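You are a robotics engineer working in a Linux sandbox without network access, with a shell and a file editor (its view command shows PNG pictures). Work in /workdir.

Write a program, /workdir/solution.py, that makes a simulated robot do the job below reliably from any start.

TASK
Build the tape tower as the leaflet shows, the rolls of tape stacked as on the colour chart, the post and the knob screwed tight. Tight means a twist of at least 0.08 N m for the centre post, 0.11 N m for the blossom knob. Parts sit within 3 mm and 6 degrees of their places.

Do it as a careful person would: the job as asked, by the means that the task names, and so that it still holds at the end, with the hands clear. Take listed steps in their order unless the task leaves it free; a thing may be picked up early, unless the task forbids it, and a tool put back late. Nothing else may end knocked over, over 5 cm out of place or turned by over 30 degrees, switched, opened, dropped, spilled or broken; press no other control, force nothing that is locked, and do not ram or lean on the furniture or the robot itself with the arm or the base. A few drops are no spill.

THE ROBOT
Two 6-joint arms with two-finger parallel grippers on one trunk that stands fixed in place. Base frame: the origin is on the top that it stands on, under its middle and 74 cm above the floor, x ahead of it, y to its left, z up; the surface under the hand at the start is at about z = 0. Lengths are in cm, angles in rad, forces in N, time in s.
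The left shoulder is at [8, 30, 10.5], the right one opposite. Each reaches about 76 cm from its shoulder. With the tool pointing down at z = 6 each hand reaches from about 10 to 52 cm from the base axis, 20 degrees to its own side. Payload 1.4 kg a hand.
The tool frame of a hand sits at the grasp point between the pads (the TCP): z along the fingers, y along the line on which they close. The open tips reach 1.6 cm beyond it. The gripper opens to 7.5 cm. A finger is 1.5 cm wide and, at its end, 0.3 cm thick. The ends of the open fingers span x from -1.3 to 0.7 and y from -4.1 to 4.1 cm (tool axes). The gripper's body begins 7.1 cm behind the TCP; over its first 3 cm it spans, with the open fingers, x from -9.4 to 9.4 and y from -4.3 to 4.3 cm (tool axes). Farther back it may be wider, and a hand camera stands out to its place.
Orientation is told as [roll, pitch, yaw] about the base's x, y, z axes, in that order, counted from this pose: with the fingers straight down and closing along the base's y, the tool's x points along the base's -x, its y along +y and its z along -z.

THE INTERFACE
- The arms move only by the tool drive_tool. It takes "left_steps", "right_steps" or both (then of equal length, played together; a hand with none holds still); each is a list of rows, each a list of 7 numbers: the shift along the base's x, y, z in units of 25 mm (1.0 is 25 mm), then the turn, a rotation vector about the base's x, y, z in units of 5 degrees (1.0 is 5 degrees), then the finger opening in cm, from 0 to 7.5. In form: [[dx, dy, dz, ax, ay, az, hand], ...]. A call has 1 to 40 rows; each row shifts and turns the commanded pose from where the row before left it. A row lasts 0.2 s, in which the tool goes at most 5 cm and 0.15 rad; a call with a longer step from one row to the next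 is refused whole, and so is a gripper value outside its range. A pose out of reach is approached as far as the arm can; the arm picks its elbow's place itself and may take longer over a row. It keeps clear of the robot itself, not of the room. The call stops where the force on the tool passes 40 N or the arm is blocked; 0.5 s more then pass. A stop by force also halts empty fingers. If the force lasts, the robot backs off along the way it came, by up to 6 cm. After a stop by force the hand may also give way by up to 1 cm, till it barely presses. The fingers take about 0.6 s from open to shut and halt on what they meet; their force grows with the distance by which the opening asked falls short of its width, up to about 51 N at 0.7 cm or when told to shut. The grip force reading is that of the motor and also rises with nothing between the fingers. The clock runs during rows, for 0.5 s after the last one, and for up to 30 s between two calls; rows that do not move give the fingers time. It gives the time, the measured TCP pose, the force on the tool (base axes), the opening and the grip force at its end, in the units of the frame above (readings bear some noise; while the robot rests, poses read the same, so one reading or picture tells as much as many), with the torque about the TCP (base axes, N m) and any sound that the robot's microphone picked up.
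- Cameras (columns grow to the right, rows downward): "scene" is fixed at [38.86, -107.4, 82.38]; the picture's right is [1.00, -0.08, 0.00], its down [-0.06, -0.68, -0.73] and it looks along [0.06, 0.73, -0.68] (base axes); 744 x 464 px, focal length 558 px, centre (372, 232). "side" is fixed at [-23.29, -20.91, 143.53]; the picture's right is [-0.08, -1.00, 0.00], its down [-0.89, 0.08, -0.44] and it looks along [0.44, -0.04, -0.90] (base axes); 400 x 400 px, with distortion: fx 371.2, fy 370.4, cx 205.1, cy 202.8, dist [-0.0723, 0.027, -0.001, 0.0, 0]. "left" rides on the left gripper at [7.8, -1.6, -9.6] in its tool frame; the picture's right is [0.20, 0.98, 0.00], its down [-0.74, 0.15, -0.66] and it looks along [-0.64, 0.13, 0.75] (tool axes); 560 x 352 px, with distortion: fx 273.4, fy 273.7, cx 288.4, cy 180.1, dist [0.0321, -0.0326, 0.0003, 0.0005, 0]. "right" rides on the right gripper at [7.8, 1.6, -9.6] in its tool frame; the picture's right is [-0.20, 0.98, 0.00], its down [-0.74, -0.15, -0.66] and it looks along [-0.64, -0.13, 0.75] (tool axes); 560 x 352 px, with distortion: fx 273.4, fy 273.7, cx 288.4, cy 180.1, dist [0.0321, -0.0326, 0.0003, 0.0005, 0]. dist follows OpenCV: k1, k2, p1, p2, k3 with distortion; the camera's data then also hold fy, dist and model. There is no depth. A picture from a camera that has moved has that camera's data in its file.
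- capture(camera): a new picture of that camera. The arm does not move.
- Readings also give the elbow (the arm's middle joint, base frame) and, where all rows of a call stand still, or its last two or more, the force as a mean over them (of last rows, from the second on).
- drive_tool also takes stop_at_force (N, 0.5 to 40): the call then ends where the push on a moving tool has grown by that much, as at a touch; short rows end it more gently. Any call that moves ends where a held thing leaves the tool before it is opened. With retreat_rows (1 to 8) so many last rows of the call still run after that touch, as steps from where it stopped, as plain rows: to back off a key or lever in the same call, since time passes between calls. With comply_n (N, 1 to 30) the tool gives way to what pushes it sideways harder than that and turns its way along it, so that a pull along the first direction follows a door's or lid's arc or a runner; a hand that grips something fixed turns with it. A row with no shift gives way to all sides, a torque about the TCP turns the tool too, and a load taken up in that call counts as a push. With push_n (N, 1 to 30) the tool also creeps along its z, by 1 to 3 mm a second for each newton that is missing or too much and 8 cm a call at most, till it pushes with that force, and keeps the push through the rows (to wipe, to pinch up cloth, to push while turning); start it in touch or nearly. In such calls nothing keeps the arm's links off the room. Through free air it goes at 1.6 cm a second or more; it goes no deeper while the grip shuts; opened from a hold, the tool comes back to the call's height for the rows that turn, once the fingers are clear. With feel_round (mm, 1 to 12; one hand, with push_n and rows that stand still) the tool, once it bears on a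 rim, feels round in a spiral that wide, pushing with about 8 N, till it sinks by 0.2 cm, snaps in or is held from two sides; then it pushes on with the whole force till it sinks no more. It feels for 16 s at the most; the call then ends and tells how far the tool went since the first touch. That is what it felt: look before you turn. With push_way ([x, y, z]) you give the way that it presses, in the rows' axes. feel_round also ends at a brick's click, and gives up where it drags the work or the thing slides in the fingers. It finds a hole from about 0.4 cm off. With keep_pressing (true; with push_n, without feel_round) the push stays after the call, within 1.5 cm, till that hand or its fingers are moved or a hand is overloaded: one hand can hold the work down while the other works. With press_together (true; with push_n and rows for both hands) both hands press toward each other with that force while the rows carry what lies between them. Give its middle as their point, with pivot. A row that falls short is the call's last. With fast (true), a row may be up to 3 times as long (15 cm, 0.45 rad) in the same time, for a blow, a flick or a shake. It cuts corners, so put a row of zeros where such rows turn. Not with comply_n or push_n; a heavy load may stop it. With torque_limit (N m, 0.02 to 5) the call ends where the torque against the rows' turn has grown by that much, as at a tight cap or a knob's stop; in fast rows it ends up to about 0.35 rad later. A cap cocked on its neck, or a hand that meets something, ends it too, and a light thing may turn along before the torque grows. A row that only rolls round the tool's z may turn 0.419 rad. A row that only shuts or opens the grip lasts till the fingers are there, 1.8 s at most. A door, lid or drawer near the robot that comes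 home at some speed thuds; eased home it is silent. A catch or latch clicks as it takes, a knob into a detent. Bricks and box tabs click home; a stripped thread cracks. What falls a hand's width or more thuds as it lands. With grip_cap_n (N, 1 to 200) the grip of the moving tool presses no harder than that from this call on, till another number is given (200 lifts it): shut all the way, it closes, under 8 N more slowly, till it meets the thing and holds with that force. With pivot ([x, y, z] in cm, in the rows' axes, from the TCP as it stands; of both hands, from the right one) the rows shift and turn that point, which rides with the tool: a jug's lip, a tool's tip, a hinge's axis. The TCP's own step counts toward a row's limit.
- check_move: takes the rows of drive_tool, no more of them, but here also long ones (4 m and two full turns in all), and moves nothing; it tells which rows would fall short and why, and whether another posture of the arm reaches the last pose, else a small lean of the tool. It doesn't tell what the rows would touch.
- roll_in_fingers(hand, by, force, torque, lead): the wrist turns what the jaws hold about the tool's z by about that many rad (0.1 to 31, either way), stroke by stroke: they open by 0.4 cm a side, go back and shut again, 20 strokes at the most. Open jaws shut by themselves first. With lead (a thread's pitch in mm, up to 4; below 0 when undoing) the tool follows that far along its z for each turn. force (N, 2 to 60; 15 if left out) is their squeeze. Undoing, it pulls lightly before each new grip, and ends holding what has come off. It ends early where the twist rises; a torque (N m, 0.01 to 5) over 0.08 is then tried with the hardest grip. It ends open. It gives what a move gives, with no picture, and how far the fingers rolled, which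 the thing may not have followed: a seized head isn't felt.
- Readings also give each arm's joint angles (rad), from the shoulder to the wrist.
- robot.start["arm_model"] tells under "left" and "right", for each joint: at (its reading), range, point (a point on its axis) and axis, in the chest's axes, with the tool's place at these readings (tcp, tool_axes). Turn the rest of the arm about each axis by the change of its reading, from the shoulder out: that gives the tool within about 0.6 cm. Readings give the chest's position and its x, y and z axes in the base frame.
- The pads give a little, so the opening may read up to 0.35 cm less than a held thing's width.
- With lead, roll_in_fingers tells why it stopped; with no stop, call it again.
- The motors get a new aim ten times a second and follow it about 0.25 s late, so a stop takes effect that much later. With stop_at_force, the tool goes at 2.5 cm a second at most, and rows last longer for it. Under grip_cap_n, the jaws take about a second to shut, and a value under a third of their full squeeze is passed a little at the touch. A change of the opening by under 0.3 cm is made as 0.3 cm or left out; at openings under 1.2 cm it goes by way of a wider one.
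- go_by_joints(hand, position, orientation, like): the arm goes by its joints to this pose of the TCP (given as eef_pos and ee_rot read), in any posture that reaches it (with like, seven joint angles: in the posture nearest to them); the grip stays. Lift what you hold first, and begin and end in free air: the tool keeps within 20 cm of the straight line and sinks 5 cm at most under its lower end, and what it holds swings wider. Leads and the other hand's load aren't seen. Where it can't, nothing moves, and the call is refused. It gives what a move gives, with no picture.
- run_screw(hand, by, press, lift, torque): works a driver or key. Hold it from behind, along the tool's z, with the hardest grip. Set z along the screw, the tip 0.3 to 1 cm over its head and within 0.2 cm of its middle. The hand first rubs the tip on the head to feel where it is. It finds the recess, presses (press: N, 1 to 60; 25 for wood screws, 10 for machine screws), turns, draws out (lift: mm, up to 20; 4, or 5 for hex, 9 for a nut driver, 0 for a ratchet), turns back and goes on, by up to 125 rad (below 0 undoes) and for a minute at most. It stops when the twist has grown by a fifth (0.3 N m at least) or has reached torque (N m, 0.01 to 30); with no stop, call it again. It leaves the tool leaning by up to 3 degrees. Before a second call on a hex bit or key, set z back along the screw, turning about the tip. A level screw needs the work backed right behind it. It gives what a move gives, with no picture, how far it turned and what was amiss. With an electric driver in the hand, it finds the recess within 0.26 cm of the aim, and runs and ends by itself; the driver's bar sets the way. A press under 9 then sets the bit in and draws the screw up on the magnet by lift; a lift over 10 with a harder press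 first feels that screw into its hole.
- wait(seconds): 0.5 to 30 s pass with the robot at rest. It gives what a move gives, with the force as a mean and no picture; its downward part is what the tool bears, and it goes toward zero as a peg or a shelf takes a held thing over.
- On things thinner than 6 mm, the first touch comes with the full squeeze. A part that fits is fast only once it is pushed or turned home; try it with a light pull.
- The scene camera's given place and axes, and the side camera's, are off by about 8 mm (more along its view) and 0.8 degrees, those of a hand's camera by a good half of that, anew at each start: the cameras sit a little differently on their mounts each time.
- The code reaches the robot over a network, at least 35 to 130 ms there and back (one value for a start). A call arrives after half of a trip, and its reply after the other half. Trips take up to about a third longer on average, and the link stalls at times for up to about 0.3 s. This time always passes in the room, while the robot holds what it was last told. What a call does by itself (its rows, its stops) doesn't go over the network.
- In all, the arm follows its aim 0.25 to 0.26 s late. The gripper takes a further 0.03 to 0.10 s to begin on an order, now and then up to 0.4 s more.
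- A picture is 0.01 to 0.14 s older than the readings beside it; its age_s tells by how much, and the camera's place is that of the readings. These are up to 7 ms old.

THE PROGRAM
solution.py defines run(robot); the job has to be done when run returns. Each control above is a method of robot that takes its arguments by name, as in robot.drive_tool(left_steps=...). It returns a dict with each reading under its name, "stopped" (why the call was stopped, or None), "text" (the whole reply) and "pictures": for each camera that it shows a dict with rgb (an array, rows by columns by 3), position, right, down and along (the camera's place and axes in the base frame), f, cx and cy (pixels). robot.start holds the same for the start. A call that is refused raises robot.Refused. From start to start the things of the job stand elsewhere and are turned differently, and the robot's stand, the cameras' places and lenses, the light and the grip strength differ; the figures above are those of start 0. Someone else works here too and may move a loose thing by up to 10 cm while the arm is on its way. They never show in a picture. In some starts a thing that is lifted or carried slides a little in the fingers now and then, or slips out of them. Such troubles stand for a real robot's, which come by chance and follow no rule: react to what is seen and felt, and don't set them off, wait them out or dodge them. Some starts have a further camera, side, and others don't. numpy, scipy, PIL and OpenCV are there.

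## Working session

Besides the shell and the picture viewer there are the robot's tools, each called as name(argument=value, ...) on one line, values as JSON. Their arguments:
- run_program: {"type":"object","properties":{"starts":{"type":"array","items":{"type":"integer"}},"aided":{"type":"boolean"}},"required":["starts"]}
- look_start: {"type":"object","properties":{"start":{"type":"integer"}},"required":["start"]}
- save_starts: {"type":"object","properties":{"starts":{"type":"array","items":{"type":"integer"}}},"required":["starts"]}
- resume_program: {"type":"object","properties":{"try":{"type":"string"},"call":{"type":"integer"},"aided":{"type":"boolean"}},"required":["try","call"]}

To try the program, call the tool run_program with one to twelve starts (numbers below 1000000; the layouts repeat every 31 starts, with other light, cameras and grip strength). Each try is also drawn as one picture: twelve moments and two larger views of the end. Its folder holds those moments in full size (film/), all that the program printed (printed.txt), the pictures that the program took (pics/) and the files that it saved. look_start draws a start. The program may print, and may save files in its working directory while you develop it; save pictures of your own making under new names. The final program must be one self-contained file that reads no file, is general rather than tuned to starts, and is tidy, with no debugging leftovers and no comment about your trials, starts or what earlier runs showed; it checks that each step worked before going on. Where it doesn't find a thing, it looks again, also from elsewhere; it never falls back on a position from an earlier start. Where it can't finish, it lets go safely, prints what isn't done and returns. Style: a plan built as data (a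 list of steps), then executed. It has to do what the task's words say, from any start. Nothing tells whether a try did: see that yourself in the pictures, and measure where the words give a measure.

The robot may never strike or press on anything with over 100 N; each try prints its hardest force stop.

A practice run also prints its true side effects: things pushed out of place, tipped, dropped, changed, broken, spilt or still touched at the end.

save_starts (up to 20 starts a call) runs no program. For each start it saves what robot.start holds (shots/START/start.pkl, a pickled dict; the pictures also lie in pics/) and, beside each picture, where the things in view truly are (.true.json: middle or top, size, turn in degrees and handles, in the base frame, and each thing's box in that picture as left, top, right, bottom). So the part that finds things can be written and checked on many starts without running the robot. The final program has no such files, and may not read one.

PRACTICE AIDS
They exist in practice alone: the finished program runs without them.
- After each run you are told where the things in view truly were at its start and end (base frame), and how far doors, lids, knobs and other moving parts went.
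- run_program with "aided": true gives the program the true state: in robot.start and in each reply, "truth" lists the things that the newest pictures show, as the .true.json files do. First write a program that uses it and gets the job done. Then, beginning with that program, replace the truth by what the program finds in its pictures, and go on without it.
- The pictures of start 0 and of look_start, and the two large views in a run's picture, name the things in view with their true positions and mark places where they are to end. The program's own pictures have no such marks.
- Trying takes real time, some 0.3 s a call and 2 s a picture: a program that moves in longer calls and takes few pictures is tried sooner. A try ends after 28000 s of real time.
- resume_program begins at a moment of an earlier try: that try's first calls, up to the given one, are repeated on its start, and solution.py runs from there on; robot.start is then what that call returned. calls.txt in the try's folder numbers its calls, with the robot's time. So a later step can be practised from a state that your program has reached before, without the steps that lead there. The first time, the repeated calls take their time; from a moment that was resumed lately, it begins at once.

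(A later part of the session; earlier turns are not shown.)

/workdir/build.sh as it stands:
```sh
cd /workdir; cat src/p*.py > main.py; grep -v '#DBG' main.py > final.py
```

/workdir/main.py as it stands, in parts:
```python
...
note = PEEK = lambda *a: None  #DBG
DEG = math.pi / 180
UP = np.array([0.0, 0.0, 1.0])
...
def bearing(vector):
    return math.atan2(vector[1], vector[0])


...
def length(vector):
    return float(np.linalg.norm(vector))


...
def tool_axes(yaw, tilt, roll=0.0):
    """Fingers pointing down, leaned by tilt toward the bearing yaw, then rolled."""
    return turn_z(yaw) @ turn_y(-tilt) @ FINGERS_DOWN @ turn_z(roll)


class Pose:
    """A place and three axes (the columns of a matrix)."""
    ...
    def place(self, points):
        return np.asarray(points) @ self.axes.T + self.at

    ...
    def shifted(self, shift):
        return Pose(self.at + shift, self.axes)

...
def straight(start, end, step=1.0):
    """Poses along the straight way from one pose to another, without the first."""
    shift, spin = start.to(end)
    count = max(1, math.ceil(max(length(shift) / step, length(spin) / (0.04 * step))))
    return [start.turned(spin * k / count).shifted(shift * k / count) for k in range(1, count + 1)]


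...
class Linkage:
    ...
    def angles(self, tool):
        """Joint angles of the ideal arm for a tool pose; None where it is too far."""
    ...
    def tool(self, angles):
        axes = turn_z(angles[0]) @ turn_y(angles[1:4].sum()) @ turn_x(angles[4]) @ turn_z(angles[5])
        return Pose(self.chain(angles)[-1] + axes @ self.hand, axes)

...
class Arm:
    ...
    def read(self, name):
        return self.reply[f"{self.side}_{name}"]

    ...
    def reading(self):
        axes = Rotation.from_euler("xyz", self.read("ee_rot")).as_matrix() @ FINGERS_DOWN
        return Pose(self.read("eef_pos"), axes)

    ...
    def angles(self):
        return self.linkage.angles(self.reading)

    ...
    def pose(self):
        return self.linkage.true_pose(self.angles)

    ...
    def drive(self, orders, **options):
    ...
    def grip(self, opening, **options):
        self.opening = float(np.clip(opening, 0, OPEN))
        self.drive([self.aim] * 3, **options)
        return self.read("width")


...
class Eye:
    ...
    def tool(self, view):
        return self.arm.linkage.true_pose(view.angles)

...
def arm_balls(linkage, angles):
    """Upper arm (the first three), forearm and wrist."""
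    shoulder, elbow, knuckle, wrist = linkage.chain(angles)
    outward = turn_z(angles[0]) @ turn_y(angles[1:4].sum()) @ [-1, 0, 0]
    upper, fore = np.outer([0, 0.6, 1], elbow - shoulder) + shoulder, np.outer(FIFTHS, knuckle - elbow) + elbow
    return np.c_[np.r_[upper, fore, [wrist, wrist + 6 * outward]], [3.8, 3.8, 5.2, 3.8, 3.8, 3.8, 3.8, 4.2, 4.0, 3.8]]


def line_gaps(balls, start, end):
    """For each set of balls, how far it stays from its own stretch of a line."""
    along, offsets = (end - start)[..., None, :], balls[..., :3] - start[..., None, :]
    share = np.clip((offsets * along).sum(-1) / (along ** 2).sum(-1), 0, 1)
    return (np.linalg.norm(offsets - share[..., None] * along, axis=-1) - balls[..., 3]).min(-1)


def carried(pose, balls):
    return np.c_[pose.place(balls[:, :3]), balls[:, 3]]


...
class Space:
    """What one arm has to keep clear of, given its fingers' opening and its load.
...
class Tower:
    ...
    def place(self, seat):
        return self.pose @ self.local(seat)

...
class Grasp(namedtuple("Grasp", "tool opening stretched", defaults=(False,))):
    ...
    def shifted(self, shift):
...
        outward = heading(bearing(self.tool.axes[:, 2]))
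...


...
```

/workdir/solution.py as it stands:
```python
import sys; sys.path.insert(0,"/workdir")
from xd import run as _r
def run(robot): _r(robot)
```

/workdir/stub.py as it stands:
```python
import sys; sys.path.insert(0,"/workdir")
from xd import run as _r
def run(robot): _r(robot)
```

```bash
cd /workdir; cat src/p3* src/p7*
```

```text
# ----------------------------------------------------------------- the arm

class Arm:
    """One arm. Poses are true ones, as far as the errors of its readings are known."""

    def __init__(self, robot, side):
        self.robot, self.side = robot, side
        self.linkage = Linkage(robot.start["arm_model"][side], np.array(robot.start["chest position"]))
        self.reply = robot.start
        self.opening = OPEN
        self.aim, self.halted = self.reading, False

    def read(self, name):
        return self.reply[f"{self.side}_{name}"]

    @property
    def reading(self):
        axes = Rotation.from_euler("xyz", self.read("ee_rot")).as_matrix() @ FINGERS_DOWN
        return Pose(self.read("eef_pos"), axes)

    @property
    def angles(self):
        return self.linkage.angles(self.reading)

    @property
    def pose(self):
        return self.linkage.true_pose(self.angles)

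    def posture(self, pose):
        angles = self.linkage.posture(pose)
        if angles is None:
            raise Trouble("out of reach")
        return angles

    def order(self, pose):
        """What the readings are to show for the tool to be at a pose."""
        return self.linkage.tool(self.posture(pose))

    def steps(self, orders):
        """The rows that lead from the present aim through these ordered poses."""
        moves = (a.to(b) for a, b in zip([self.aim] + orders, orders))
        return {f"{self.side}_steps": [np.r_[shift / 2.5, spin / (5 * DEG), self.opening].tolist() for shift, spin in moves]}

    def can_pass(self, orders):
        """Whether the robot would let the arm go through these ordered poses."""
        return "short" not in self.robot.check_move(**self.steps(orders))["text"]

    def drive(self, orders, **options):
        orders = [pose for ends in zip([self.aim] + orders, orders) for pose in straight(*ends, 3.6)]
        for first in range(0, len(orders), 40):
            batch = orders[first:first + 40]
            self.reply = self.robot.drive_tool(**self.steps(batch), **options)
            self.halted = bool(self.reply["stopped"]) or "out of reach" in self.reply["text"]
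            self.aim = self.reading if self.halted else batch[-1]
            if self.reply["stopped"]:
                raise Trouble(self.reply["stopped"])
            if self.halted:
                return

    def follow(self, orders):
        """Move through free air, and make sure of having got there."""
        self.drive(orders)
        shift, spin = self.reading.to(orders[-1])
        if length(shift) > 1.2 or length(spin) > 4 * DEG:
            self.aim = self.reading
        if length(shift) > 3.0 or length(spin) > 7 * DEG:
            raise Trouble("the arm fell short")

    def travel(self, postures):
        orders = [self.linkage.tool(angles) for angles in postures]
        self.follow(straight(self.aim, orders[0], 3.5) + orders[1:])

    def glide(self, pose, step=2.0):
        """Go straight to a pose."""
        self.follow(straight(self.aim, self.order(pose), step))

    def nudge(self, pose, step=1.2):
        """Move by what the readings lack of a pose. This takes up the joints' friction and sag."""
        shift, spin = self.reading.to(self.order(pose))
        self.drive(straight(self.aim, self.aim.turned(spin).shifted(shift), step))

    def settle(self, pose, tolerance=0.15):
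        """Nudge till the tool is at a pose; tells how far it still is."""
        for _ in range(4):
            self.nudge(pose)
            if length(self.pose.at - pose.at) < tolerance:
                break
        return length(self.pose.at - pose.at)

    def grip(self, opening, **options):
        self.opening = float(np.clip(opening, 0, OPEN))
        self.drive([self.aim] * 3, **options)
        return self.read("width")


Mark = namedtuple("Mark", "view ray tone")


class Eye:
    """The hand camera of an arm. Rolls seen from two places tell the arm's errors."""

    MOUNT_SPREAD = np.array([0.5, 0.5, 0.5, 0.4 * DEG, 0.4 * DEG, 0.4 * DEG])

    def __init__(self, arm):
        self.arm = arm
        self.given = arm.reading.inverse() @ View(arm.robot.start["pictures"][arm.side]).given
        self.offset = np.zeros(6)
        self.views, self.marks = [], []
        self.latest, self.learning = None, True
        self.tips = None
        self.table = None

    def mount(self, offset=None):
        offset = self.offset if offset is None else offset
        return self.given.turned(offset[3:]).shifted(offset[:3])

    def look(self):
        view = View(self.arm.robot.capture(camera=self.arm.side)["pictures"][self.arm.side])
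        return self.adopt(view, self.arm.read("width"))

    def adopt(self, view, opening):
        view.angles, view.opening = self.arm.linkage.angles(view.given @ self.given.inverse()), opening
        view.pose = self.tool(view) @ self.mount()
        self.latest = view
        if self.learning:
            self.views.append(view)
        if self.table is not None:
            self.develop(view)
        return view

    def tool(self, view):
        return self.arm.linkage.true_pose(view.angles)

    def develop(self, view):
        view.develop(self.table, [self.mount().inverse().place(piece) for piece in finger_pieces(view.opening)])

    def mark(self, view, seen):
        """Note the ray on which a roll's ring was seen."""
        ray = view.pose.inverse().place(seen.pose.at + UP * ROLL_HEIGHT)
        self.marks.append(Mark(view, ray / length(ray), seen.tone))

    def adjust(self):
        """Learn from the first pictures the table's colour and the errors of the readings."""
        self.table = np.median([view.rgb[:130:3, ::3] for view in self.views], (0, 1, 2))
        self.tips = fingertips(self.views)
        self.calibrate()
        for slack, tolerances in ((7 * DEG, (70, 35, 15, 5)), (2 * DEG, (15, 5)), (0.0, (15, 5))):
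            self.marks = []
            for view in self.views:
                self.develop(view)
                for seen in filter(None, (sighting(view, "roll", guess, (), slack) for guess in first_guesses(view, "roll"))):
                    self.mark(view, seen)
            self.calibrate(tolerances)
        self.marks = []

    def stop_learning(self):
        self.views, self.marks, self.learning = [], [], False

    def _places(self, cameras):
        """Where each mark's ray meets the height of the rings, and the ray itself."""
        starts = np.array([cameras[mark.view].at for mark in self.marks]).reshape(-1, 3)
        rays = np.array([cameras[mark.view].axes @ mark.ray for mark in self.marks]).reshape(-1, 3)
        rays = rays * (starts[:, 2:] - ROLL_HEIGHT) / np.maximum(-rays[:, 2:], 0.05)
        return (starts + rays)[:, :2], rays

    def _pairs(self, tolerance):
        """Pairs of marks that are likely the same roll, with weights that turn cm into pixels."""
        places, rays = self._places({mark.view: mark.view.pose for mark in self.marks})
        lengths = np.linalg.norm(rays, axis=1)
        slant = rays[:, :2] / rays[:, 2:]
        spreads = (lengths / 270)[:, None, None] ** 2 * (np.eye(2) + slant[:, :, None] * slant[:, None])
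        first, second = np.triu_indices(len(places), 1)
        weights = np.linalg.inv(np.linalg.cholesky(spreads[first] + spreads[second] + 0.02 ** 2 * np.eye(2)))
        gaps = np.linalg.norm(np.einsum("nij,nj->ni", weights, places[first] - places[second]), axis=1)
        tones = np.array([mark.tone for mark in self.marks]).reshape(-1, 3)
        alike = (gaps < tolerance) & (np.linalg.norm(tones[first] - tones[second], axis=1) < 0.3)
        return first[alike], second[alike], weights[alike]

    def calibrate(self, tolerances=(5,)):
        """Fit the errors of the readings and the camera's mount to the marks and the fingertips."""
        linkage, views = self.arm.linkage, {mark.view for mark in self.marks}
        spread = np.r_[self.MOUNT_SPREAD, linkage.ERROR_SPREAD]
        corners = (TIP + [0, OPEN / 2, 0]) * [[1, -1, 1], [1, 1, 1]]

        def misses(x, first, second, weights, scale):
            mount = self.mount(x[:6] * spread[:6])
            places, _ = self._places({v: linkage.true_pose(v.angles, x[6:] * spread[6:]) @ mount for v in views})
            gaps = np.einsum("nij,nj->ni", weights, places[first] - places[second])
            size = (gaps ** 2).sum(1, keepdims=True) / scale ** 2 + 1e-9
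            tips = (self.views[0].project(corners, mount) - self.tips).ravel()
            return np.r_[x, tips / 1.2, (gaps * np.sqrt(np.log1p(size) / size)).ravel()]

        for tolerance in tolerances:
            x = least_squares(misses, np.r_[self.offset, linkage.errors] / spread, max_nfev=12,
                              args=(*self._pairs(tolerance), tolerance / 5)).x * spread
            self.offset, linkage.errors = x[:6], x[6:]
            for view in self.views:
                view.pose = self.tool(view) @ self.mount()


# ---------------------------------------------------------- choosing a grip

# How a kind of part is gripped: at which height, how far beyond the TCP, its width
# there, with what force, and how far the fingers may lean when it is set in place.
Grip = namedtuple("Grip", "height depth width force lean")
GRIPS = {
    "post": Grip(5.2, 0.0, 1.9, 22, 26 * DEG),
    "spindle": Grip(5.3, 0.0, 2.6, 22, 31 * DEG),
    "roll": Grip(1.1, 0.9, 4.0, 14, 26 * DEG),
    "plate": Grip(1.4, 0.9, 2.9, 28, 36 * DEG),
    "knob": Grip(1.2, 0.9, 3.25, 22, 21 * DEG),
}
SCREWS, TALL = ("post", "knob"), ("post", "spindle")
# By how much the fingers open beyond a part: to take it, to take it in a tight place, and to let it go.
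WIDE, NARROW, LOOSE = 2.6, 1.5, 1.1
HOVER = 7.5
LEAST_GAP, LOWEST_CAMERA = 0.25, 2.4

# Where a part is to be set down: its pose there, and the heights above that at
# which it may bump into something on the way, the highest first.
Goal = namedtuple("Goal", "pose ledges")
# How it gets there: its pose with the yaw chosen, and from how high it is let go.
Placing = namedtuple("Placing", "pose drop")


# An edge by which shut fingers can draw a part nearer: how far beyond its middle it is,
# how high, and the longest pull on it. A roll that is pulled by its bore tips easily.
Hook = namedtuple("Hook", "beyond height pull")
HOOKS = {
    "roll": (Hook(ROLL_RADIUS + 0.3, ROLL_HEIGHT, 20.0), Hook(-ROLL_BORE + 0.3, ROLL_HEIGHT, 4.0)),
    "plate": (Hook(HUB_RADIUS, HUB_TOP - 0.2, 20.0),),
    "knob": (Hook(KNOB_RADIUS, KNOB_HEIGHT - 0.2, 20.0),),
}


def hook_pose(part, hook, axes):
    """The tool with the underside of its shut fingers at a part's edge."""
    outward = heading(bearing(axes[:, 2]))
    under = np.cross(axes[:, 2], np.cross(outward, UP))
    edge = part.pose.at + hook.beyond * outward + hook.height * UP
    return Pose(edge + axes @ [0.3, 0, -0.45] - 0.35 * under, axes)


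def grip_pose(part, yaw, tilt):
    """The tool with its pads round a part."""
    grip, axes = GRIPS[part.kind], tool_axes(yaw, tilt)
    return Pose(part.pose.place(UP * grip.height) - grip.depth * axes[:, 2], axes)


def facing(tool):
    """The yaw and the tilt of a tool whose fingers close along a level line."""
    yaw = bearing(tool.axes[:, 1]) - 90 * DEG
    return yaw, math.atan2(tool.axes[:, 2] @ heading(yaw), -tool.axes[2, 2])


def backed(tool, distance, climb=1.0):
    """The tool raised, and drawn back the more, the more it leans."""
    return tool.shifted(distance * (climb * UP - tool.axes[:, 2] * [1, 1, 0]))


class Grasp(namedtuple("Grasp", "tool opening stretched", defaults=(False,))):
    """The tool's pose at a part, the fingers' opening, and whether the arm is then at full stretch."""

    def backed(self, distance):
        return backed(self.tool, distance, 0.4 if self.stretched else 1.0)

    def shifted(self, shift):
        """The grasp moved along with its part, but at full stretch only sideways."""
        outward = heading(bearing(self.tool.axes[:, 2]))
        return self._replace(tool=self.tool.shifted(shift - self.stretched * (shift @ outward) * outward))


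def gap_cost(gap, wanted):
    return np.inf if gap < LEAST_GAP else 2 * max(0.0, 1 - gap / wanted) ** 2


class Planner:
    """Chooses how to hold a part so that it can be both taken and set down."""

    def __init__(self, bench):
        self.bench, self.linkage = bench, bench.eye.arm.linkage
        self.failures = []

    def shunning(self, tool):
        """What it costs to bring the tool to much the same pose as has failed before."""
        count = sum(apart(tool.at, failed.at) < 3 and length(tool.to(failed)[1]) < 22 * DEG for failed in self.failures)
        return 3 * count if count < 4 else np.inf

    def strain(self, tool):
        """How awkward a pose of the tool is; infinite if it is out of reach."""
        angles = self.linkage.solve(tool)
        if angles is None:
            return np.inf
        spare = np.minimum(angles - self.linkage.limits[:, 0], self.linkage.limits[:, 1] - angles).min()
        return (0.25 * angles[5] ** 2 + 0.3 * angles[4] ** 2 + ((facing(tool)[1] - 10 * DEG) / (30 * DEG)) ** 2 / 2
                + max(0, 1 - angles[2] / (35 * DEG)) ** 2 + max(0, 1 - spare / (12 * DEG)) ** 2)

    def crowding(self, part, grasp):
        """What it costs to bring the open fingers down round a part; infinite if they would hit something."""
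        way = [grasp.backed(distance) for distance in (0, 2.5, 1.2, 5, HOVER)]
        for leeway in (0.0, 1.5) if apart(part.pose.at, self.linkage.foot) < 20 else (0.0,):
            space = self.bench.space(part, opening=grasp.opening, floor=part.pose.at[2], leeway=leeway)
            if space.gap(way[:2]) > LEAST_GAP:
                return gap_cost(space.gap(way, floor=False, exact=False), 1.4) + 1.5 * leeway
        return np.inf

    def grasps(self, part, goal=None):
        """The ways to take a part, to a goal if one is given, the best first."""
        radial, width, placings = bearing(part.pose.at - self.linkage.foot), GRIPS[part.kind].width, {}

        def surcharge(grasp):
            cost, hold = self.crowding(part, grasp), grasp.tool.inverse() @ part.pose
            if goal is None or cost == np.inf:
                return cost
            key = tuple((hold.axes if part.kind == "plate" else hold.axes[:, 2]).round(2).ravel())
            if key not in placings:
                placings[key] = self.placing(part, hold, goal)[1]
            return cost + placings[key]

        tools = [grip_pose(part, radial + spin * DEG, tilt * DEG) for spin in range(-120, 121, 15) for tilt in range(-55, 46, 5)]
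        grasps = [(cost + extra, Grasp(tool, width + beyond)) for tool in tools for cost in [self.strain(tool) + self.shunning(tool)]
                  for beyond, extra in ((WIDE, 0), (NARROW, 1.2))]
        return (grasp for grasp, _ in ranked(grasps, surcharge))

    def pinches(self, part):
        """The ways to take a tall part at full stretch, the best first.

        Rolling the hand lifts its camera off the table. The fingers go deep, as so far out a place is less sure.
        """
        radial, grip, grasps = bearing(part.pose.at - self.linkage.foot), GRIPS[part.kind], []
        for spin, tilt, roll in itertools.product((-6, 0, 6), range(50, 81, 2), range(-48, 49, 8)):
            axes = tool_axes(radial + spin * DEG, tilt * DEG, roll * DEG)
            for deeper, lower in itertools.product(np.linspace(-3, 2, 11), (0, 0.5, 1)):
                tool = Pose(part.pose.place(UP * (grip.height - lower)) + deeper * axes[:, 2] * [1, 1, 0], axes)
                grasps.append((self.strain(tool) + abs(roll) / 15 - 5 * deeper - 2 * lower,
                               Grasp(tool, grip.width + WIDE + abs(roll) / 25, True)))
        return (grasp for grasp, _ in ranked(grasps, functools.partial(self.crowding, part)))

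    def placing(self, part, hold, goal):
        return next(self.placings(part, hold, goal), (None, np.inf))

    def placings(self, part, hold, goal, slack=0.0):
        """The ways to set a held part down with their costs, the best first. It leans if the camera would be too low."""
        grip, tool = GRIPS[part.kind], hold.inverse()
        yaw, tilt = facing(tool)
        if goal.ledges and abs(tilt) > grip.lean + slack:
            return iter(())
        space = self.bench.space(part, opening=grip.width + LOOSE)
        top = max(goal.ledges, default=0.0) + 3
        drops = np.arange(0, top - 2.9, 0.5) if part.kind == "roll" else [0.0]
        if part.kind == "plate" and goal.ledges:
            yaws = goal.pose.yaw + np.arange(3) * 120 * DEG
        else:
            yaws = bearing(goal.pose.at - self.linkage.foot) - yaw + np.arange(-120, 121, 15) * DEG

        def surcharge(placing):
            way = [placing.pose.shifted(UP * rise) @ tool for rise in np.linspace(placing.drop, top, 6)]
            if part.kind in SCREWS and goal.ledges:
                way += [placing.pose.turned(-UP * spin * DEG) @ tool for spin in (30, 60, 90)]
            return gap_cost(space.gap(way, floor=False), 0.8) + self.strain(way[5]) / 2

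        camera = tool.place(self.bench.eye.given.at)
        leaning = Pose().turned(np.cross(camera, UP) * max(0.0, LOWEST_CAMERA - camera[2]) / length(camera[:2]) ** 2)
        poses = [upright(goal.pose.at, yaw) @ leaning for yaw in yaws]
        return ranked([(strain / 2 + 0.6 * drop, Placing(pose, drop))
                       for pose in poses for strain in [self.strain(pose @ tool)] for drop in drops], surcharge)

    def arc(self, seat):
        """Poses of the tool, 8 degrees apart, for the longest clockwise stroke on a screw."""
        part = Part(seat.kind, self.bench.tower.place(seat))
        space = self.bench.space(seat, opening=GRIPS[seat.kind].width + 1.6)
        radial, arcs = bearing(part.pose.at - self.linkage.foot), []
        for tilt in np.arange(0, 26, 5) * DEG:
            tools = [grip_pose(part, radial + spin * DEG, tilt) for spin in range(104, -105, -8)]
            free = [self.strain(tool) < np.inf and space.gap([tool], floor=False) > 0.9 for tool in tools]
            arcs += [[tool for tool, _ in run] for ok, run in itertools.groupby(zip(tools, free), lambda pair: pair[1]) if ok]
        return min(arcs, key=lambda arc: 2 * np.mean([self.strain(tool) for tool in arc]) - len(arc), default=[])

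    def hauls(self, part, hook):
        """The tool's poses for hooking a part, each with the shift that draws it nearer, the best first."""
        space, outward = self.bench.space(part, opening=0.0, floor=part.pose.at[2]), bearing(part.pose.at - self.linkage.foot)
        distance = np.clip(apart(part.pose.at, self.linkage.foot) - 59, 5, hook.pull)

        def surcharge(haul):
            tool, shift = haul
            way = [backed(tool, rise) for rise in (3, 6)] + [tool.shifted(shift * share) for share in np.linspace(0, 1, 6)]
            swept = np.array([part_balls(part.kind, part.pose.shifted(shift * share)) for share in np.linspace(0.2, 1, 8)])
            return (gap_cost(space.gap(way, floor=False), 1.4) + gap_cost(space.gap(way), 0.5)
                    + min(3, gap_cost(column_gaps(swept, space.columns).min(), 1.5)))

        hauls = [(hook_pose(part, hook, tool_axes(yaw, tilt * DEG, roll * DEG)), -distance * heading(yaw))
                 for yaw in outward + np.arange(-45, 46, 15) * DEG for tilt in (*range(30, 66, 5), 67, 69) for roll in (-90, 90)]
        costs = [self.strain(tool) + self.shunning(tool) for tool, _ in hauls]
        return (haul for haul, _ in ranked(zip(costs, hauls), surcharge))

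    def free_spot(self, part, hold):
        """A placing on a free patch of the table, from where the part is easy to take."""
        bench, radius = self.bench, KINDS[part.kind].radius
        spots = bench.cells[bench.beyond == 0]
        columns = [column for column in bench.columns() if column[3] < 15]
        room = np.minimum.reduce([np.min([np.linalg.norm(spots[:, :2] - c[:2], axis=1) - c[2] for c in columns], 0)]
                                 + [board_distances(spots, board) for board in bench.boards]) - radius
        costs = (np.maximum(1 - room / 6, 0) ** 2 * 6 + ((np.linalg.norm(spots - self.linkage.foot, axis=1) - 40) / 14) ** 2
                 + np.linalg.norm(spots - part.pose.at, axis=1) / 50)
        placings = (self.placing(part, hold, Goal(Pose(spots[k]), ()))[0] for k in np.argsort(costs) if room[k] > 1.2)
        return next(filter(None, placings), None)
```

```bash
cd /workdir; sed -n 1,260p src/p8*
```

```text
# ---------------------------------------------------------------- building

# The heights at which the foot of a part may land on something on its way home.
LEDGES = {
    "post": (STUD_TOP,),
    "spindle": (PEG_TOP,),
    "roll": (BASE_TOP + PIN_TOP, BASE_TOP + SHOULDER),
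    "plate": (BASE_TOP + ROD_TOP, BASE_TOP + PIN_TOP),
    "knob": (BASE_TOP + ROD_TOP,),
}
# How far above home a part may come to rest and still be in: screws wait on their threads.
STANDS_PROUD = {"post": 0.9, "spindle": 0.7, "roll": 0.6, "plate": 0.45, "knob": 0.7}
# Where round the likeliest place a hole is sought, along the hand's heading and across it.
SEARCH = 0.06 * np.array([(-1, 0), (-1, 0), (-3, 0), (1, 0), (-5, 0), (-1, 2), (-1, -2), (-3, -2), (-3, 2), (1, 2), (1, -2),
                          (3, 0), (-7, 0), (-5, 2), (-5, -2), (-1, 4), (-1, -4), (5, 0)])
BESIDE_HOLE = (0.0, 0.65)
# The twist to screw to, and the grip for that.
TWISTS = {"post": (0.125, 35), "knob": (0.18, 30)}


class Builder(Scout):
    """Takes the parts, sets them in place and screws them tight."""

    def __init__(self, robot, side):
        super().__init__(robot, side)
        self.planner = Planner(self.bench)
        self.load, self.hold, self.purpose = None, None, None
        self.doubted = None

    # Steps of the plan.

    def make_room(self, _seat=None):
        """Move away the parts that the tower, once it is higher, would shut in at the arm's foot."""
        self.purpose = None
        for _ in range(8):
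            shut_in = [part for part in self.bench.parts if part.kind != "post" and apart(part.pose.at, self.foot) < 11.5
                       and apart(part.pose.at, self.bench.tower.pose.at) < 22]
            if self.load:
                self.set_aside()
            elif not any(self.go_for(part) for part in shut_in):
                return

    def install(self, seat):
        """Bring a part to its seat, by way of a new grip where that is needed, and see that it sits there."""
        tower = self.bench.tower
        if seat == self.doubted and not (seat in tower.filled or self.load or self.bench.part_for(seat)):
            tower.filled.append(seat)
        for _ in range(24):
            if seat in tower.filled:
                if any(self.shows(seat, view) for view in self.tower_views(seat)):
                    return
                tower.filled.remove(seat)
                self.doubted = seat
                self.bench.unsee(tower.pose.at, 25)
                note("DOUBT")  #DBG
            if self.load is None:
                self.fetch(seat)
                continue
            placing = self.purpose == seat and self.choose_placing(self.goal(seat))
            if placing:
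                self.insert(seat, placing)
            else:
                self.set_aside()
        raise Trouble("the part doesn't get there")

    def tighten(self, seat):
        """Turn a screw, stroke by stroke, till its twist is well over what is asked."""
        arm, tower, grip = self.arm, self.bench.tower, GRIPS[seat.kind]
        wanted, force = TWISTS[seat.kind]
        twists = []
        for stroke in range(24):
            arc = self.planner.arc(seat)
            if len(arc) < 6:
                raise Trouble("no room to turn the screw")
            arc = [tower.pose.inverse() @ tool for tool in arc]
            self.swing_back([tower.pose @ tool for tool in arc], grip.width + 1.6)
            before = tower.pose
            self.sight()
            arc = [before.shifted(tower.pose.at - before.at) @ tool for tool in arc]
            arm.settle(arc[0], 0.12)
            if abs(arm.grip(0, grip_cap_n=force) - grip.width) > 0.5:
                raise Trouble("the screw is not between the fingers")
            done, rows, tight = 1, 2, False
            while done < len(arc) and not tight:
                arm.drive([arm.order(tool) for tool in arc[done:done + rows]])
                twists.append(arm.read("torque")[2])
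                beyond_friction = np.array(twists[-3:]) - np.clip(np.median(twists), 0.03, 0.08)
                done, rows = done + rows, 1 if beyond_friction[-1] > 0.05 else 2
                tight = len(twists) > 2 and max(beyond_friction.mean(), beyond_friction[-1] - 0.08) > wanted
            note("twists", stroke, np.array(twists[-9:]))  #DBG
            arm.grip(grip.width + 1.6)
            if tight:
                self.rise(3)
                return self.sight()
        raise Trouble("the screw doesn't come tight")

    def withdraw(self, _seat=None):
        """Take the hand clear of the tower."""
        self.rise(3)
        outward = bearing(self.bench.tower.pose.at - self.foot)
        space = self.bench.space(floor=ROD_TOP)
        poses = [Pose(self.foot + 20 * heading(outward + swing * DEG) + 20 * UP, tool_axes(outward + swing * DEG, 10 * DEG))
                 for swing in (0, -20, 20, -40, 40)]
        self.go(max(poses, key=lambda pose: min(space.gap([pose]), 5)), self.bench.space())

    # Taking a part.

    def goal(self, seat):
        return Goal(self.bench.tower.place(seat), [height - seat.height for height in LEDGES[seat.kind]])

    def find(self, seat):
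        """The part for a seat. If none is known, it is sought ever farther round where one was last missed."""
        bench = self.bench
        for spread in np.geomspace(11, 80, 24):
            if bench.part_for(seat):
                return bench.part_for(seat)
            self.peer(bench.unseen(bench.tower.pose.at if bench.last_loss is None else bench.last_loss, spread))
        bench.unsee(bench.tower.pose.at, 100)
        raise Trouble("the part is nowhere to be seen")

    def fetch(self, seat):
        """Take the part for a seat, or else do what brings that nearer."""
        part, self.purpose = self.find(seat), seat
        if self.go_for(part, self.planner.grasps(part, self.goal(seat))) or self.go_for(part) or self.haul(part):
            return
        self.planner.failures.clear()
        self.purpose = None
        others = sorted(self.bench.parts, key=lambda other: apart(other.pose.at, part.pose.at))[1:]
        if any(self.go_for(other) or self.haul(other) for other in others if apart(other.pose.at, part.pose.at) < 14):
            return
        if not (part.kind in TALL and self.go_for(part, self.planner.pinches(part))):
            self.bench.parts.remove(part)
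            raise Trouble("the part can't be reached")

    def go_for(self, part, grasps=None):
        """Look at a part from above, and take it if it is as expected; tells whether there was a way to try."""
        arm, grasps = self.arm, itertools.islice(grasps or self.planner.grasps(part), 40)
        grasp = next((grasp for grasp in grasps if self.can_come_at(grasp, HOVER)), None)
        if grasp is None:
            return False
        note("fetch", self.purpose and self.purpose.colour or part.kind, part.pose.at, "r %.0f" % apart(part.pose.at, self.foot), np.array(facing(grasp.tool)) / DEG, grasp.opening)  #DBG
        expected = part.pose.at
        high = self.hover(part, grasp, HOVER)
        grasp = grasp.shifted(part.pose.at - expected)
        if high and (self.purpose is None or self.bench.part_for(self.purpose) is part):
            self.planner.failures.append(grasp.tool)
            if self.planner.crowding(part, grasp) < np.inf and arm.can_pass(straight(arm.aim, arm.order(grasp.tool), 2)):
                self.take(part, grasp, high)
        return True

    def can_come_at(self, grasp, distance):
        self.arm.opening = grasp.opening
        return self.can_go(self.space(), [grasp.backed(distance * share) for share in (1, 0.5, 0)])

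    def hover(self, part, grasp, distance):
        """Look at a part from a distance before a grasp; gives the picture if the part is still about there."""
        expected, self.arm.opening = part.pose, grasp.opening
        self.go(grasp.backed(distance), self.space())
        view = self.eye.look()
        self.bench.update(view)
        note("hover", part.view is view, part.pose.at - expected.at)  #DBG
        if part.view is not view:
            self.planner.failures.append(grasp.tool)
            part.doubts += 1
            if part.doubts >= 4:
                self.bench.forget(part)
        return view if part.view is view and apart(part.pose.at, expected.at) < 2 else None

    def take(self, part, grasp, high):
        arm, grip = self.arm, GRIPS[part.kind]
        arm.glide(grasp.backed(2.5))
        pose = self.close_look(part, high)
        if pose is None or apart(grasp.shifted(pose.at - part.pose.at).tool.at, grasp.tool.at) > 1.2:
            return arm.glide(grasp.backed(HOVER))
        grasp = grasp.shifted(pose.at - part.pose.at)
        arm.glide(grasp.backed(0.4), 1.2)
        arm.settle(grasp.tool, 0.2)
        PEEK(self)  #DBG
        width = arm.grip(0, grip_cap_n=grip.force)
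        PEEK(self)  #DBG
        if abs(width - grip.width) > 0.45:
            arm.grip(grasp.opening)
            arm.glide(grasp.backed(HOVER))
            raise Trouble("the fingers closed to %.1f cm" % width)
        hold = arm.pose.inverse() @ pose
        self.load, self.hold = part, hold.shifted([0, -hold.place(UP * grip.height)[1], 0])
        note("hold", hold.place(UP * grip.height))  #DBG
        self.bench.parts.remove(part)
        self.planner.failures.clear()
        arm.glide(backed(arm.pose, 4), 1.5)
        if grasp.stretched:
            self.see_skew()

    def see_skew(self):
        """Find how a pinched part sits: the fingers turn it by some of their roll, and ride up on it."""
        view = self.eye.look()
        tool, outline = self.eye.tool(view), outline_of(self.load.kind)
        starts = [tool @ self.hold.shifted([down, 0, 0]).turned(UP * spin * DEG, np.zeros(3))
                  for spin in range(-48, 49, 8) for down in (-0.6, 0, 0.6, 1.2)]
        found = max((fit([view], start, outline, freedom(1, 1, 0.1), (), (20, 12, 6, 3, 2)) for start in starts),
                    key=lambda each: each.count)
        self.hold = tool.inverse() @ found.pose
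        note("skew", self.hold.place(UP * 5.3), self.hold.axes[:, 2], "%.2f %d" % found[1:])  #DBG

    def close_look(self, part, high):
        """A part's pose by a picture from right before it and one from farther off; None if it doesn't show well."""
        low, outline, posts = self.eye.look(), outline_of(part.kind, part.tone), self.bench.columns(part)
        found = fit([high, low], part.pose, outline, freedom(1, 0.3, yaw=0.2 if KINDS[part.kind].period else 0), posts)
        check = fit([low], found.pose, outline, freedom(0.5, 0.1), posts, (3, 2))
        note("near", found.pose.at - part.pose.at, "%.2f %d" % found[1:], check.pose.at - found.pose.at, "%.2f %d" % check[1:])  #DBG
        if check.share < 0.4:
            check = fit([low], part.pose, outline, freedom(1, 0.5, yaw=0.2 if KINDS[part.kind].period else 0), posts, (20, 12, 6, 3, 2))
            note("near2", check.pose.at - part.pose.at, "%.2f %d" % check[1:])  #DBG
        return check.pose if check.share >= 0.4 else None

    def haul(self, part):
        """Draw a far part nearer with the tips of the shut fingers; tells whether there was a way to try."""
        arm, expected = self.arm, part.pose.at
        hooks = HOOKS.get(part.kind, ()) if apart(expected, self.foot) > 50 else ()
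        hauls = (haul for hook in hooks for haul in itertools.islice(self.planner.hauls(part, hook), 25))
        tool, shift = next((haul for haul in hauls if self.can_come_at(Grasp(haul[0], 0.0), 6)), (None, None))
        if tool is None:
            return False
        note("haul", part.kind, part.pose.at, shift, tool.axes[:, 2], tool.at - part.pose.at)  #DBG
        shown = self.hover(part, Grasp(tool, 0.0), 6)
        tool = tool.shifted(part.pose.at - expected)
        if shown and self.planner.strain(tool) < np.inf:
            arm.glide(backed(tool, 1.0))
            arm.settle(tool, 0.3)
            for pose in straight(tool, tool.shifted(shift), 1.0):
                arm.nudge(pose)
                note("drag", arm.pose.at - pose.at, arm.read("force"))  #DBG
            arm.glide(backed(arm.pose, 5))
            self.bench.forget(part)
            self.bench.last_loss = part.pose.at + shift
        return True

    # Setting it down.

    def space(self):
        """What the hand has to keep clear of, with its load if it has one."""
        if self.load is None:
            return self.bench.space(opening=self.arm.opening)
        return self.bench.space(opening=GRIPS[self.load.kind].width, load=part_balls(self.load.kind, self.hold))

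    def choose_placing(self, goal):
        """The best way to set the load down, if possible one that the robot allows all the way; None if there is none."""
        def allowed(placing):
            return self.can_go(self.space(), [placing.pose.shifted(UP * rise) @ self.hold.inverse()
                                              for rise in (goal.ledges[0] + 3, placing.drop - 0.3)])

        found = [placing for placing, _ in itertools.islice(self.planner.placings(self.load, self.hold, goal, 4 * DEG), 8)]
        return next(itertools.chain(filter(allowed, found), found), None)

    def carry(self, pose):
        """Take the load through free air till it is at a pose."""
        self.go(pose @ self.hold.inverse(), self.space())
```

```bash
cd /workdir; sed -n 260,500p src/p8*; cat src/p9*
```

```text
    def load_columns(self, tool):
        return part_columns(self.load.kind, tool @ self.hold) if self.load else []

    def overlooks(self, axes=None, seat=None):
        """Pictures of the tower from up to three places beside it, where the hand and its load hide little of it.

        If possible the tool has these axes, and this seat shows.
        """
        tower, lens, space = self.bench.tower, self.eye.latest, self.space()
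        outward = bearing(tower.pose.at - self.foot)

        def shown(tool):
            camera = tool @ self.eye.mount()
            points = tower.pose.place(tower.outline(tower.pose.inverse().place(camera.at)).points)
            count = (lens.sees(points, camera) & ~hidden(camera.at, points, self.load_columns(tool))).sum()
            if seat:
                points = part_balls(seat.kind, tower.place(seat))[:, :3]
                count *= 0.05 + (lens.sees(points, camera) & ~hidden(camera.at, points, tower.columns(seat))).mean()
            return count * (2 if tool.axes is axes else 1)

        turns = [tool_axes(outward + spin * DEG, tilt * DEG) for spin in (-25, 0, 25) for tilt in (10, 22)] + [axes]
        tools = [Pose(tower.pose.at + turn_z(outward) @ [-back, side, height], each) for each in turns if each is not None
                 for back, side, height in itertools.product((2, 6, 10), (-13, -8, 8, 13), (16, 20))]
        visited = []
        for tool in sorted((tool for tool in tools if space.gap([tool]) > 2), key=shown, reverse=True):
            if len(visited) < 3 and all(apart(tool.at, at) > 8 for at in visited) and self.can_go(space, [tool]):
                visited.append(tool.at)
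                self.go(tool, space)
                view = self.eye.look()
                if tower.track(view, self.load_columns(self.eye.tool(view)), steady=False):
                    note("overlook", tower.pose.at, "%.1f" % (tower.pose.yaw / DEG), "%.2f %d" % tower.last)  #DBG
                    yield view

    def overlook(self, axes=None):
        view = next(self.overlooks(axes), None)
        if view is None:
            raise Trouble("the tower is nowhere to be seen")
        return view

    def tower_views(self, seat):
        """Pictures in which the tower shows: first from where the hand is, then from places that face a seat."""
        view = self.eye.look()
        if self.bench.tower.track(view, (), steady=False):
            yield view
        yield from self.overlooks(seat=seat)

    def sight(self, height=None):
        """See where the tower is, unless the plate hides it, and how the load sits; height is that of its foot, if known."""
        view, tower = self.eye.look(), self.bench.tower
        before = tower.pose  #DBG
        shown = tower.track(view, self.load_columns(self.eye.tool(view)), steady=self.load is not None)
        if not shown and not (self.load and self.load.kind == "plate"):
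            raise Trouble("the tower doesn't show")
        note("tower", tower.pose.at - before.at, "%.1f" % ((tower.pose.yaw - before.yaw) / DEG), "z %.2f" % tower.pose.at[2], "%.2f %d" % tower.last)  #DBG
        if self.load:
            self.see_load(view, height)
        return view

    def see_load(self, view, height=None):
        """Fit the load to a picture: where it was, or else slid down the pads. height is that of its foot, if known."""
        tool, kind = self.eye.tool(view), self.load.kind
        pose, yaw, outline = tool @ self.hold, facing(tool)[0], outline_of(kind, self.load.tone)
        if height is not None:
            pose = Pose([*pose.at[:2], height], pose.axes)
        spin, lean = 0.1 * bool(KINDS[kind].period), 0.002 if kind == "knob" else 0.02
        found = fit([view], pose, outline, [0.25, 0.12, 0.03, lean, lean, spin], (), (8, 5, 2.5, 2), yaw=yaw)
        fits = [found]  #DBG
        if found.share < 0.5 or apart(found.pose.at, pose.at) > 0.17:
            spread = [0.25, 0.12, 0.8 if height is None else 0.03, lean, 3 * lean, 2 * spin]
            starts = [pose.shifted(-down * UP).turned(spin * sense * UP) for sense in ((-2, 0, 2) if spin else (0,))
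                      for down in ((0, 0.4, 0.8, 1.3) if height is None else (0,))]
            slid = max((fit([view], pose, outline, spread, (), (12, 8, 5, 2.5, 2), start, yaw) for start in starts),
                       key=lambda each: each.share)
            fits.append(slid)  #DBG
            found = slid if slid.share > max(found.share + 0.1, 0.42) else found
        note("inhand", *(f"{(turn_z(-yaw) @ d[0]).round(2)} {(turn_z(-yaw) @ d[1] / DEG).round(1)} {f.share:.2f} {f.count}" for f in fits for d in [(tool @ self.hold).to(f.pose)]))  #DBG
        self.hold = tool.inverse() @ (found.pose if found.share > 0.3 else pose)

    def lower(self, target, ledges, depth):
        """Lower the load onto a pose, till it bears on something or is at a depth; tells how high it is then.

        The arm is soft: what the load bears on shows in how far the tool lags behind its aim.
        """
        arm, lag, height = self.arm, 0.0, (self.arm.pose @ self.hold).at[2] - target.at[2]
        for _ in range(60):
            if height <= depth + 0.1:
                break
            near = min(abs(height - ledge - 0.2) for ledge in (*ledges, 0.0)) < 0.9
            step, before = 0.3 if near else 0.7, height - arm.aim.at[2]
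            if lag < 0.75:
                arm.nudge(target.shifted(UP * (height - step)) @ self.hold.inverse())
            else:
                arm.drive([arm.aim.shifted(-0.3 * UP)])
            height = (arm.pose @ self.hold).at[2] - target.at[2]
            lag += height - arm.aim.at[2] - before
            note("low", (arm.pose @ self.hold).at - target.at, "%.2f" % lag)  #DBG
            if arm.halted:
                break
            if lag > (1.15 if near else 1.6):
                arm.drive([arm.aim.shifted(UP * (lag - 0.8))])
                break
        return height

    def wiggle(self):
        """Move the load round in a small circle and twist it to and fro, to free it where it binds."""
        arm, axis = self.arm, (self.arm.aim @ self.hold).at
        ways = [*circle(8), *circle(8), np.zeros(3)]
        arm.drive([arm.aim.turned(UP * way[1] * 4 * DEG, axis).shifted(0.25 * way) for way in ways])

    def insert(self, seat, placing):
        """Set the load on its seat, looking and trying again where it lands on a ledge, and let it go.

        A tall part that has slid in the fingers, or binds, is set aside for a new grip.
        """
        arm, tower, kind = self.arm, self.bench.tower, seat.kind
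        ledges, local = self.goal(seat).ledges, tower.pose.inverse() @ placing.pose
        depth, home = placing.drop + 0.1 if kind == "roll" else -0.4, placing.drop + STANDS_PROUD[kind]

        def line_up(shift):
            arm.glide((tower.pose @ local).shifted(UP * (ledges[0] + 0.9)) @ self.hold.inverse(), 1.2)
            self.sight()
            return (tower.pose @ local).shifted(turn_z(facing(arm.pose)[0]) @ [*shift, 0])

        if kind == "plate":
            self.see_load(self.overlook((placing.pose @ self.hold.inverse()).axes))
        self.carry((tower.pose @ local).shifted(UP * (ledges[0] + 3)))
        self.sight()
        if kind == "knob":
            self.feel_height(line_up(BESIDE_HOLE), ledges[0])
        for shift in SEARCH:
            target = line_up(shift)
            if kind in TALL and abs(self.hold.inverse().at[2] - GRIPS[kind].height) > 0.6:
                return self.set_aside()
            rest = self.lower(target, ledges, depth)
            note("REST", seat.colour or kind, "%.2f" % rest, shift)  #DBG
            for _ in range(2):
                if home < rest < ledges[0] - 0.25:
                    self.wiggle()
                    rest = self.lower(target, ledges, depth)
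                    note("REST", "+", "%.2f" % rest)  #DBG
            if rest <= home or kind == "roll" and rest < ledges[-1] - ROLL_HEIGHT - 0.5:
                return self.release(seat, ledges[0] + 3 - rest)
            self.sight(next((target.at[2] + ledge for ledge in ledges if -0.25 < rest - ledge < 1.6), None))
            self.rise(max(ledges[0] + 0.9 - rest, 0.5))
            if kind in TALL and rest < ledges[0] - 0.25:
                return self.set_aside()
        raise Trouble("the part doesn't go on")

    def feel_height(self, target, ledge):
        """Touch the load down on a ledge, which tells how far it stands out of the fingers."""
        rest = self.lower(target, [ledge], ledge - 0.7)
        note("FELT", "%.2f" % rest)  #DBG
        self.sight(target.at[2] + ledge)
        self.rise(0.9)

    def release(self, seat, rise):
        """Let the load go at its seat; a screw is first started on its thread."""
        arm, axis = self.arm, (self.arm.pose @ self.hold).at
        if seat.kind in SCREWS:
            arm.drive([arm.order(arm.pose.turned(-UP * spin * DEG, axis).shifted(-0.6 * UP)) for spin in range(8, 89, 8)])
        self.load = None
        self.bench.tower.filled.append(seat)
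        arm.grip(GRIPS[seat.kind].width + LOOSE)
        self.rise(rise)

    def shows(self, seat, view):
        """Whether a picture shows a part at a seat."""
        home, outline = self.bench.tower.place(seat), seat_outline(seat)
        if seat.kind == "knob":
            home = upright(home.at, knob_yaw(view, home.at + 0.35 * UP))
        spread = freedom(0.1 if seat.colour else 0.02, 0.5, 0.01, 0.1 * (seat.kind == "knob"))
        found = fit([view], home, outline, spread, self.bench.tower.columns(seat), (8, 5, 2.5, 2))
        note("CONFIRM", seat.colour or seat.kind, found.pose.at - home.at, "%.1f" % (found.pose.lean / DEG), "%.2f %d" % found[1:])  #DBG
        return found.share > 0.3 and found.count > 10 and abs(found.pose.at[2] - home.at[2]) < STANDS_PROUD[seat.kind]

    def set_aside(self):
        """Set the load down on a free patch of the table."""
        arm, part = self.arm, self.load
        placing = self.planner.free_spot(part, self.hold)
        if placing is None:
            raise Trouble("no free place on the table")
        note("aside", placing.pose.at)  #DBG
        self.carry(placing.pose.shifted(3 * UP))
        view = self.eye.look()
        self.see_load(view)
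        self.bench.load_columns = self.load_columns(arm.pose)
        self.bench.update(view)
        self.bench.load_columns = []
        if column_gaps(part_balls(part.kind, placing.pose)[None], self.bench.columns()).min() < 0.6:
            return
        arm.glide(placing.pose.shifted(1.2 * UP) @ self.hold.inverse(), 1.2)
        self.lower(placing.pose, (), -0.8)
        pose = arm.pose @ self.hold
        part.pose, part.weight, self.load = upright(pose.at * [1, 1, 0], pose.yaw), 0.0, None
        self.bench.parts.append(part)
        arm.grip(GRIPS[part.kind].width + WIDE)
        arm.glide(backed(arm.pose, 5))

    # Small moves.

    def rise(self, height):
        self.arm.glide(self.arm.pose.shifted(UP * height), 1.5)

    def swing_back(self, arc, opening):
        """Bring the open fingers round a screw, at the start of a stroke."""
        arm = self.arm
        nearest = int(np.argmin([length(arm.pose.to(tool)[1]) for tool in arc]))
        arm.opening = opening
        if apart(arm.pose.at, arc[nearest].at) > 1.0:
            self.go(arc[nearest].shifted(4.5 * UP), self.bench.space(opening=opening))
            self.sight()
        arm.glide(arc[nearest], 1.5)
        if nearest:
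            arm.follow([arm.order(tool) for tool in arc[nearest - 1::-1]])

    def give_up(self):
        """Set down what the hand holds, and take it clear."""
        for _ in range(4):
            if self.load:
                self.set_aside()
        self.withdraw()

    def recover(self):
        """After trouble: see whether the load is still there, and get the hand into free air."""
        arm = self.arm
        if self.load and abs(arm.read("width") - GRIPS[self.load.kind].width) > 0.6:
            self.load = None
            self.bench.unsee(arm.pose.at, 25)
        if self.load is None:
            arm.grip(min(arm.read("width") + 1.2, OPEN))
        if arm.pose.at[2] < 13:
            near_tower = apart(arm.pose.at, self.bench.tower.pose.at) < BASE_RADIUS
            arm.glide(arm.pose.shifted(UP * (14.5 - arm.pose.at[2])) if near_tower else backed(arm.pose, 4))
        self.overlook()


# ----------------------------------------------------------------- the job

Step = namedtuple("Step", "name action seat")
ATTEMPTS = 6


def make_plan():
    """The steps of the leaflet, in its order."""
    post, knob = Seat("post", None, BASE_TOP), Seat("knob", None, BASE_TOP + SHOULDER + HUB_TOP)
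    plan = [Step("make room round the base", Builder.make_room, None),
            Step("set the centre post on the base", Builder.install, post),
            Step("screw the centre post tight", Builder.tighten, post)]
    plan += [Step(f"set a spindle on the {stack} peg", Builder.install, Seat("spindle", peg, BASE_TOP))
             for stack, (peg, _) in CHART.items()]
    plan += [Step(f"stack the {colour} roll at the {stack}", Builder.install,
                  Seat("roll", peg, BASE_TOP + level * ROLL_HEIGHT, colour))
             for stack, (peg, colours) in CHART.items() for level, colour in enumerate(colours)]
    return plan + [Step("put the top plate on", Builder.install, Seat("plate", None, BASE_TOP + SHOULDER)),
                   Step("set the blossom knob on the post", Builder.install, knob),
                   Step("screw the blossom knob tight", Builder.tighten, knob),
                   Step("take the hand clear", Builder.withdraw, None)]


def attempted(robot, name, action, *arguments):
    """Whether an action goes through without trouble."""
    try:
        action(*arguments)
    except (Trouble, robot.Refused) as trouble:
        print(f"Trouble while trying to {name}: {trouble}")
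        note("TROUBLE", name, trouble)  #DBG
        return False
    return True


def get_ready(robot):
    """Look round with the likelier arm, at last with the other; gives the builder that has the base in reach, or None."""
    likelier, other = working_sides(robot.start)
    for side in (likelier, likelier, likelier, other):
        builder = Builder(robot, side)
        if attempted(robot, f"look round with the {side} arm", builder.survey):
            return builder
        attempted(robot, f"take the {side} arm back", builder.stand_down)
    return None


def carry_out(builder, step):
    """Do a step, if need be in several attempts; tells whether it is done."""
    robot = builder.arm.robot
    for _ in range(ATTEMPTS):
        if attempted(robot, step.name, step.action, builder, step.seat):
            return True
        attempted(robot, "get the hand into free air", builder.recover)
    return False


def execute(builder, plan):
    """Work through a plan; gives the steps that are left undone."""
    for done, step in enumerate(plan):
        if not carry_out(builder, step):
            attempted(builder.arm.robot, "let go safely", builder.give_up)
            return plan[done:]
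        note("DONE", step.name)  #DBG
    return []


def run(robot):
    plan = make_plan()
    builder = get_ready(robot)
    undone = execute(builder, plan) if builder else plan
    for step in undone:
        print("Not done:", step.name)
    if not undone:
        print("The tape tower is built.")
```

```bash
cd /workdir; cat > hook.py <<'E'
import main
from main import *
def hook(b,plan,r):
    arm=b.arm; L=arm.linkage; arm.aim=arm.reading
    base=arm.reading; arm.drive(straight(arm.aim,base.shifted(7*UP),1.0))
    arm.grip(0)
    r.note('PROBE foot',L.foot, 'true-reading', arm.pose.at-arm.reading.at)
    def probe(x,y):
        at=np.array([x,y,4.0]); best=None
        for tilt in (0,-10,-20,-30,-40,-50):
            ax=tool_axes(bearing(at-L.foot),tilt*DEG)
            p=Pose(at-1.6*ax[:,2],ax)
            ang=[L.angles(p.shifted(h*UP)) for h in (9,4,0)]
            if any(a is None for a in ang): continue
            if any(length(L.tool(a).at-p.shifted(h*UP).at)>0.2 for a,h in zip(ang,(9,4,0))): continue
            sp=Space(b.eye,[],[],opening=0.0)
            hand=np.array([carried(L.tool(a),sp.hand) for a in ang]); armb=np.array([arm_balls(L,a) for a in ang])
            g=min(line_gaps(hand,armb[:,0,:3],armb[:,2,:3]).min()-5, line_gaps(hand,L.foot,L.foot+7*UP).min()-5.7)
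            if g>0.3: best=(p,ang,tilt); break
        if best is None: r.note('PROBE',x,y,'unreachable'); return
        p,ang,tilt=best
        arm.drive([L.tool(a) for a in np.linspace(arm.angles,ang[0],10)[1:]]); arm.drive([arm.aim]*2)
        out=[]
        for h in np.arange(7.5,-1.1,-1.0):
            try: arm.drive([p.shifted(h*UP)])
            except Trouble as e: out.append(str(e)[-40:]); break
            lag=arm.reading.at-arm.aim.at
            if lag[2]>1.5 or length(lag[:2])>1.2: out.append('CONTACT'); break
        r.note('PROBE',x,y,'tilt',tilt,'tip',arm.reading.place([0,0,1.6]),'lag',arm.reading.at-arm.aim.at,arm.read('force'),out)
        arm.drive(straight(arm.aim,p.shifted(9*UP),1.5))
    for x,y in ((4.3,18),(1.9,21),(4.3,16),(6,19),(3,19.5),(0,21),(-1,18),(-3,16),(-3,19),(8,18),(5,21.5)): probe(x,y)
    return []
E
sh build.sh; cp stub.py solution.py; cat resume.json; grep -n "def angles" -A22 src/p1_base.py
```

```text
["48.71",536]
208:    def angles(self, tool):
209-        """Joint angles of the ideal arm for a tool pose; None where it is too far."""
210-        upper, fore, neck = self.links
211-        wrist = tool.at - tool.axes @ self.hand - self.foot
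212-        swing = bearing(wrist)
213-        local = turn_z(-swing) @ tool.axes
214-        pitch = math.atan2(local[0, 2], local[2, 2]) % (2 * math.pi)
215-        out = math.hypot(wrist[0], wrist[1]) - self.shoulder[0] - neck * math.sin(pitch)
216-        up = wrist[2] - self.shoulder[1] - neck * math.cos(pitch)
217-        cosine = (out ** 2 + up ** 2 - upper ** 2 - fore ** 2) / (2 * upper * fore)
218-        if abs(cosine) > 1.02:
219-            return None
220-        elbow = math.acos(np.clip(cosine, -1, 1))
221-        lift = math.atan2(out, up) - math.atan2(fore * math.sin(elbow), upper + fore * math.cos(elbow))
222-        return np.array([swing, lift, elbow, pitch - lift - elbow,
223-                         -math.asin(np.clip(local[1, 2], -1, 1)), math.atan2(local[1, 0], local[1, 1])])
224-
225-    def chain(self, angles):
226-        """Shoulder, elbow, end of the forearm and wrist of the ideal arm."""
227-        out = heading(angles[0])
228-        points = [self.foot + out * self.shoulder[0] + UP * self.shoulder[1]]
229-        for link, pitch in zip(self.links, np.cumsum(angles[1:4])):
230-            points.append(points[-1] + link * (out * math.sin(pitch) + UP * math.cos(pitch)))
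```

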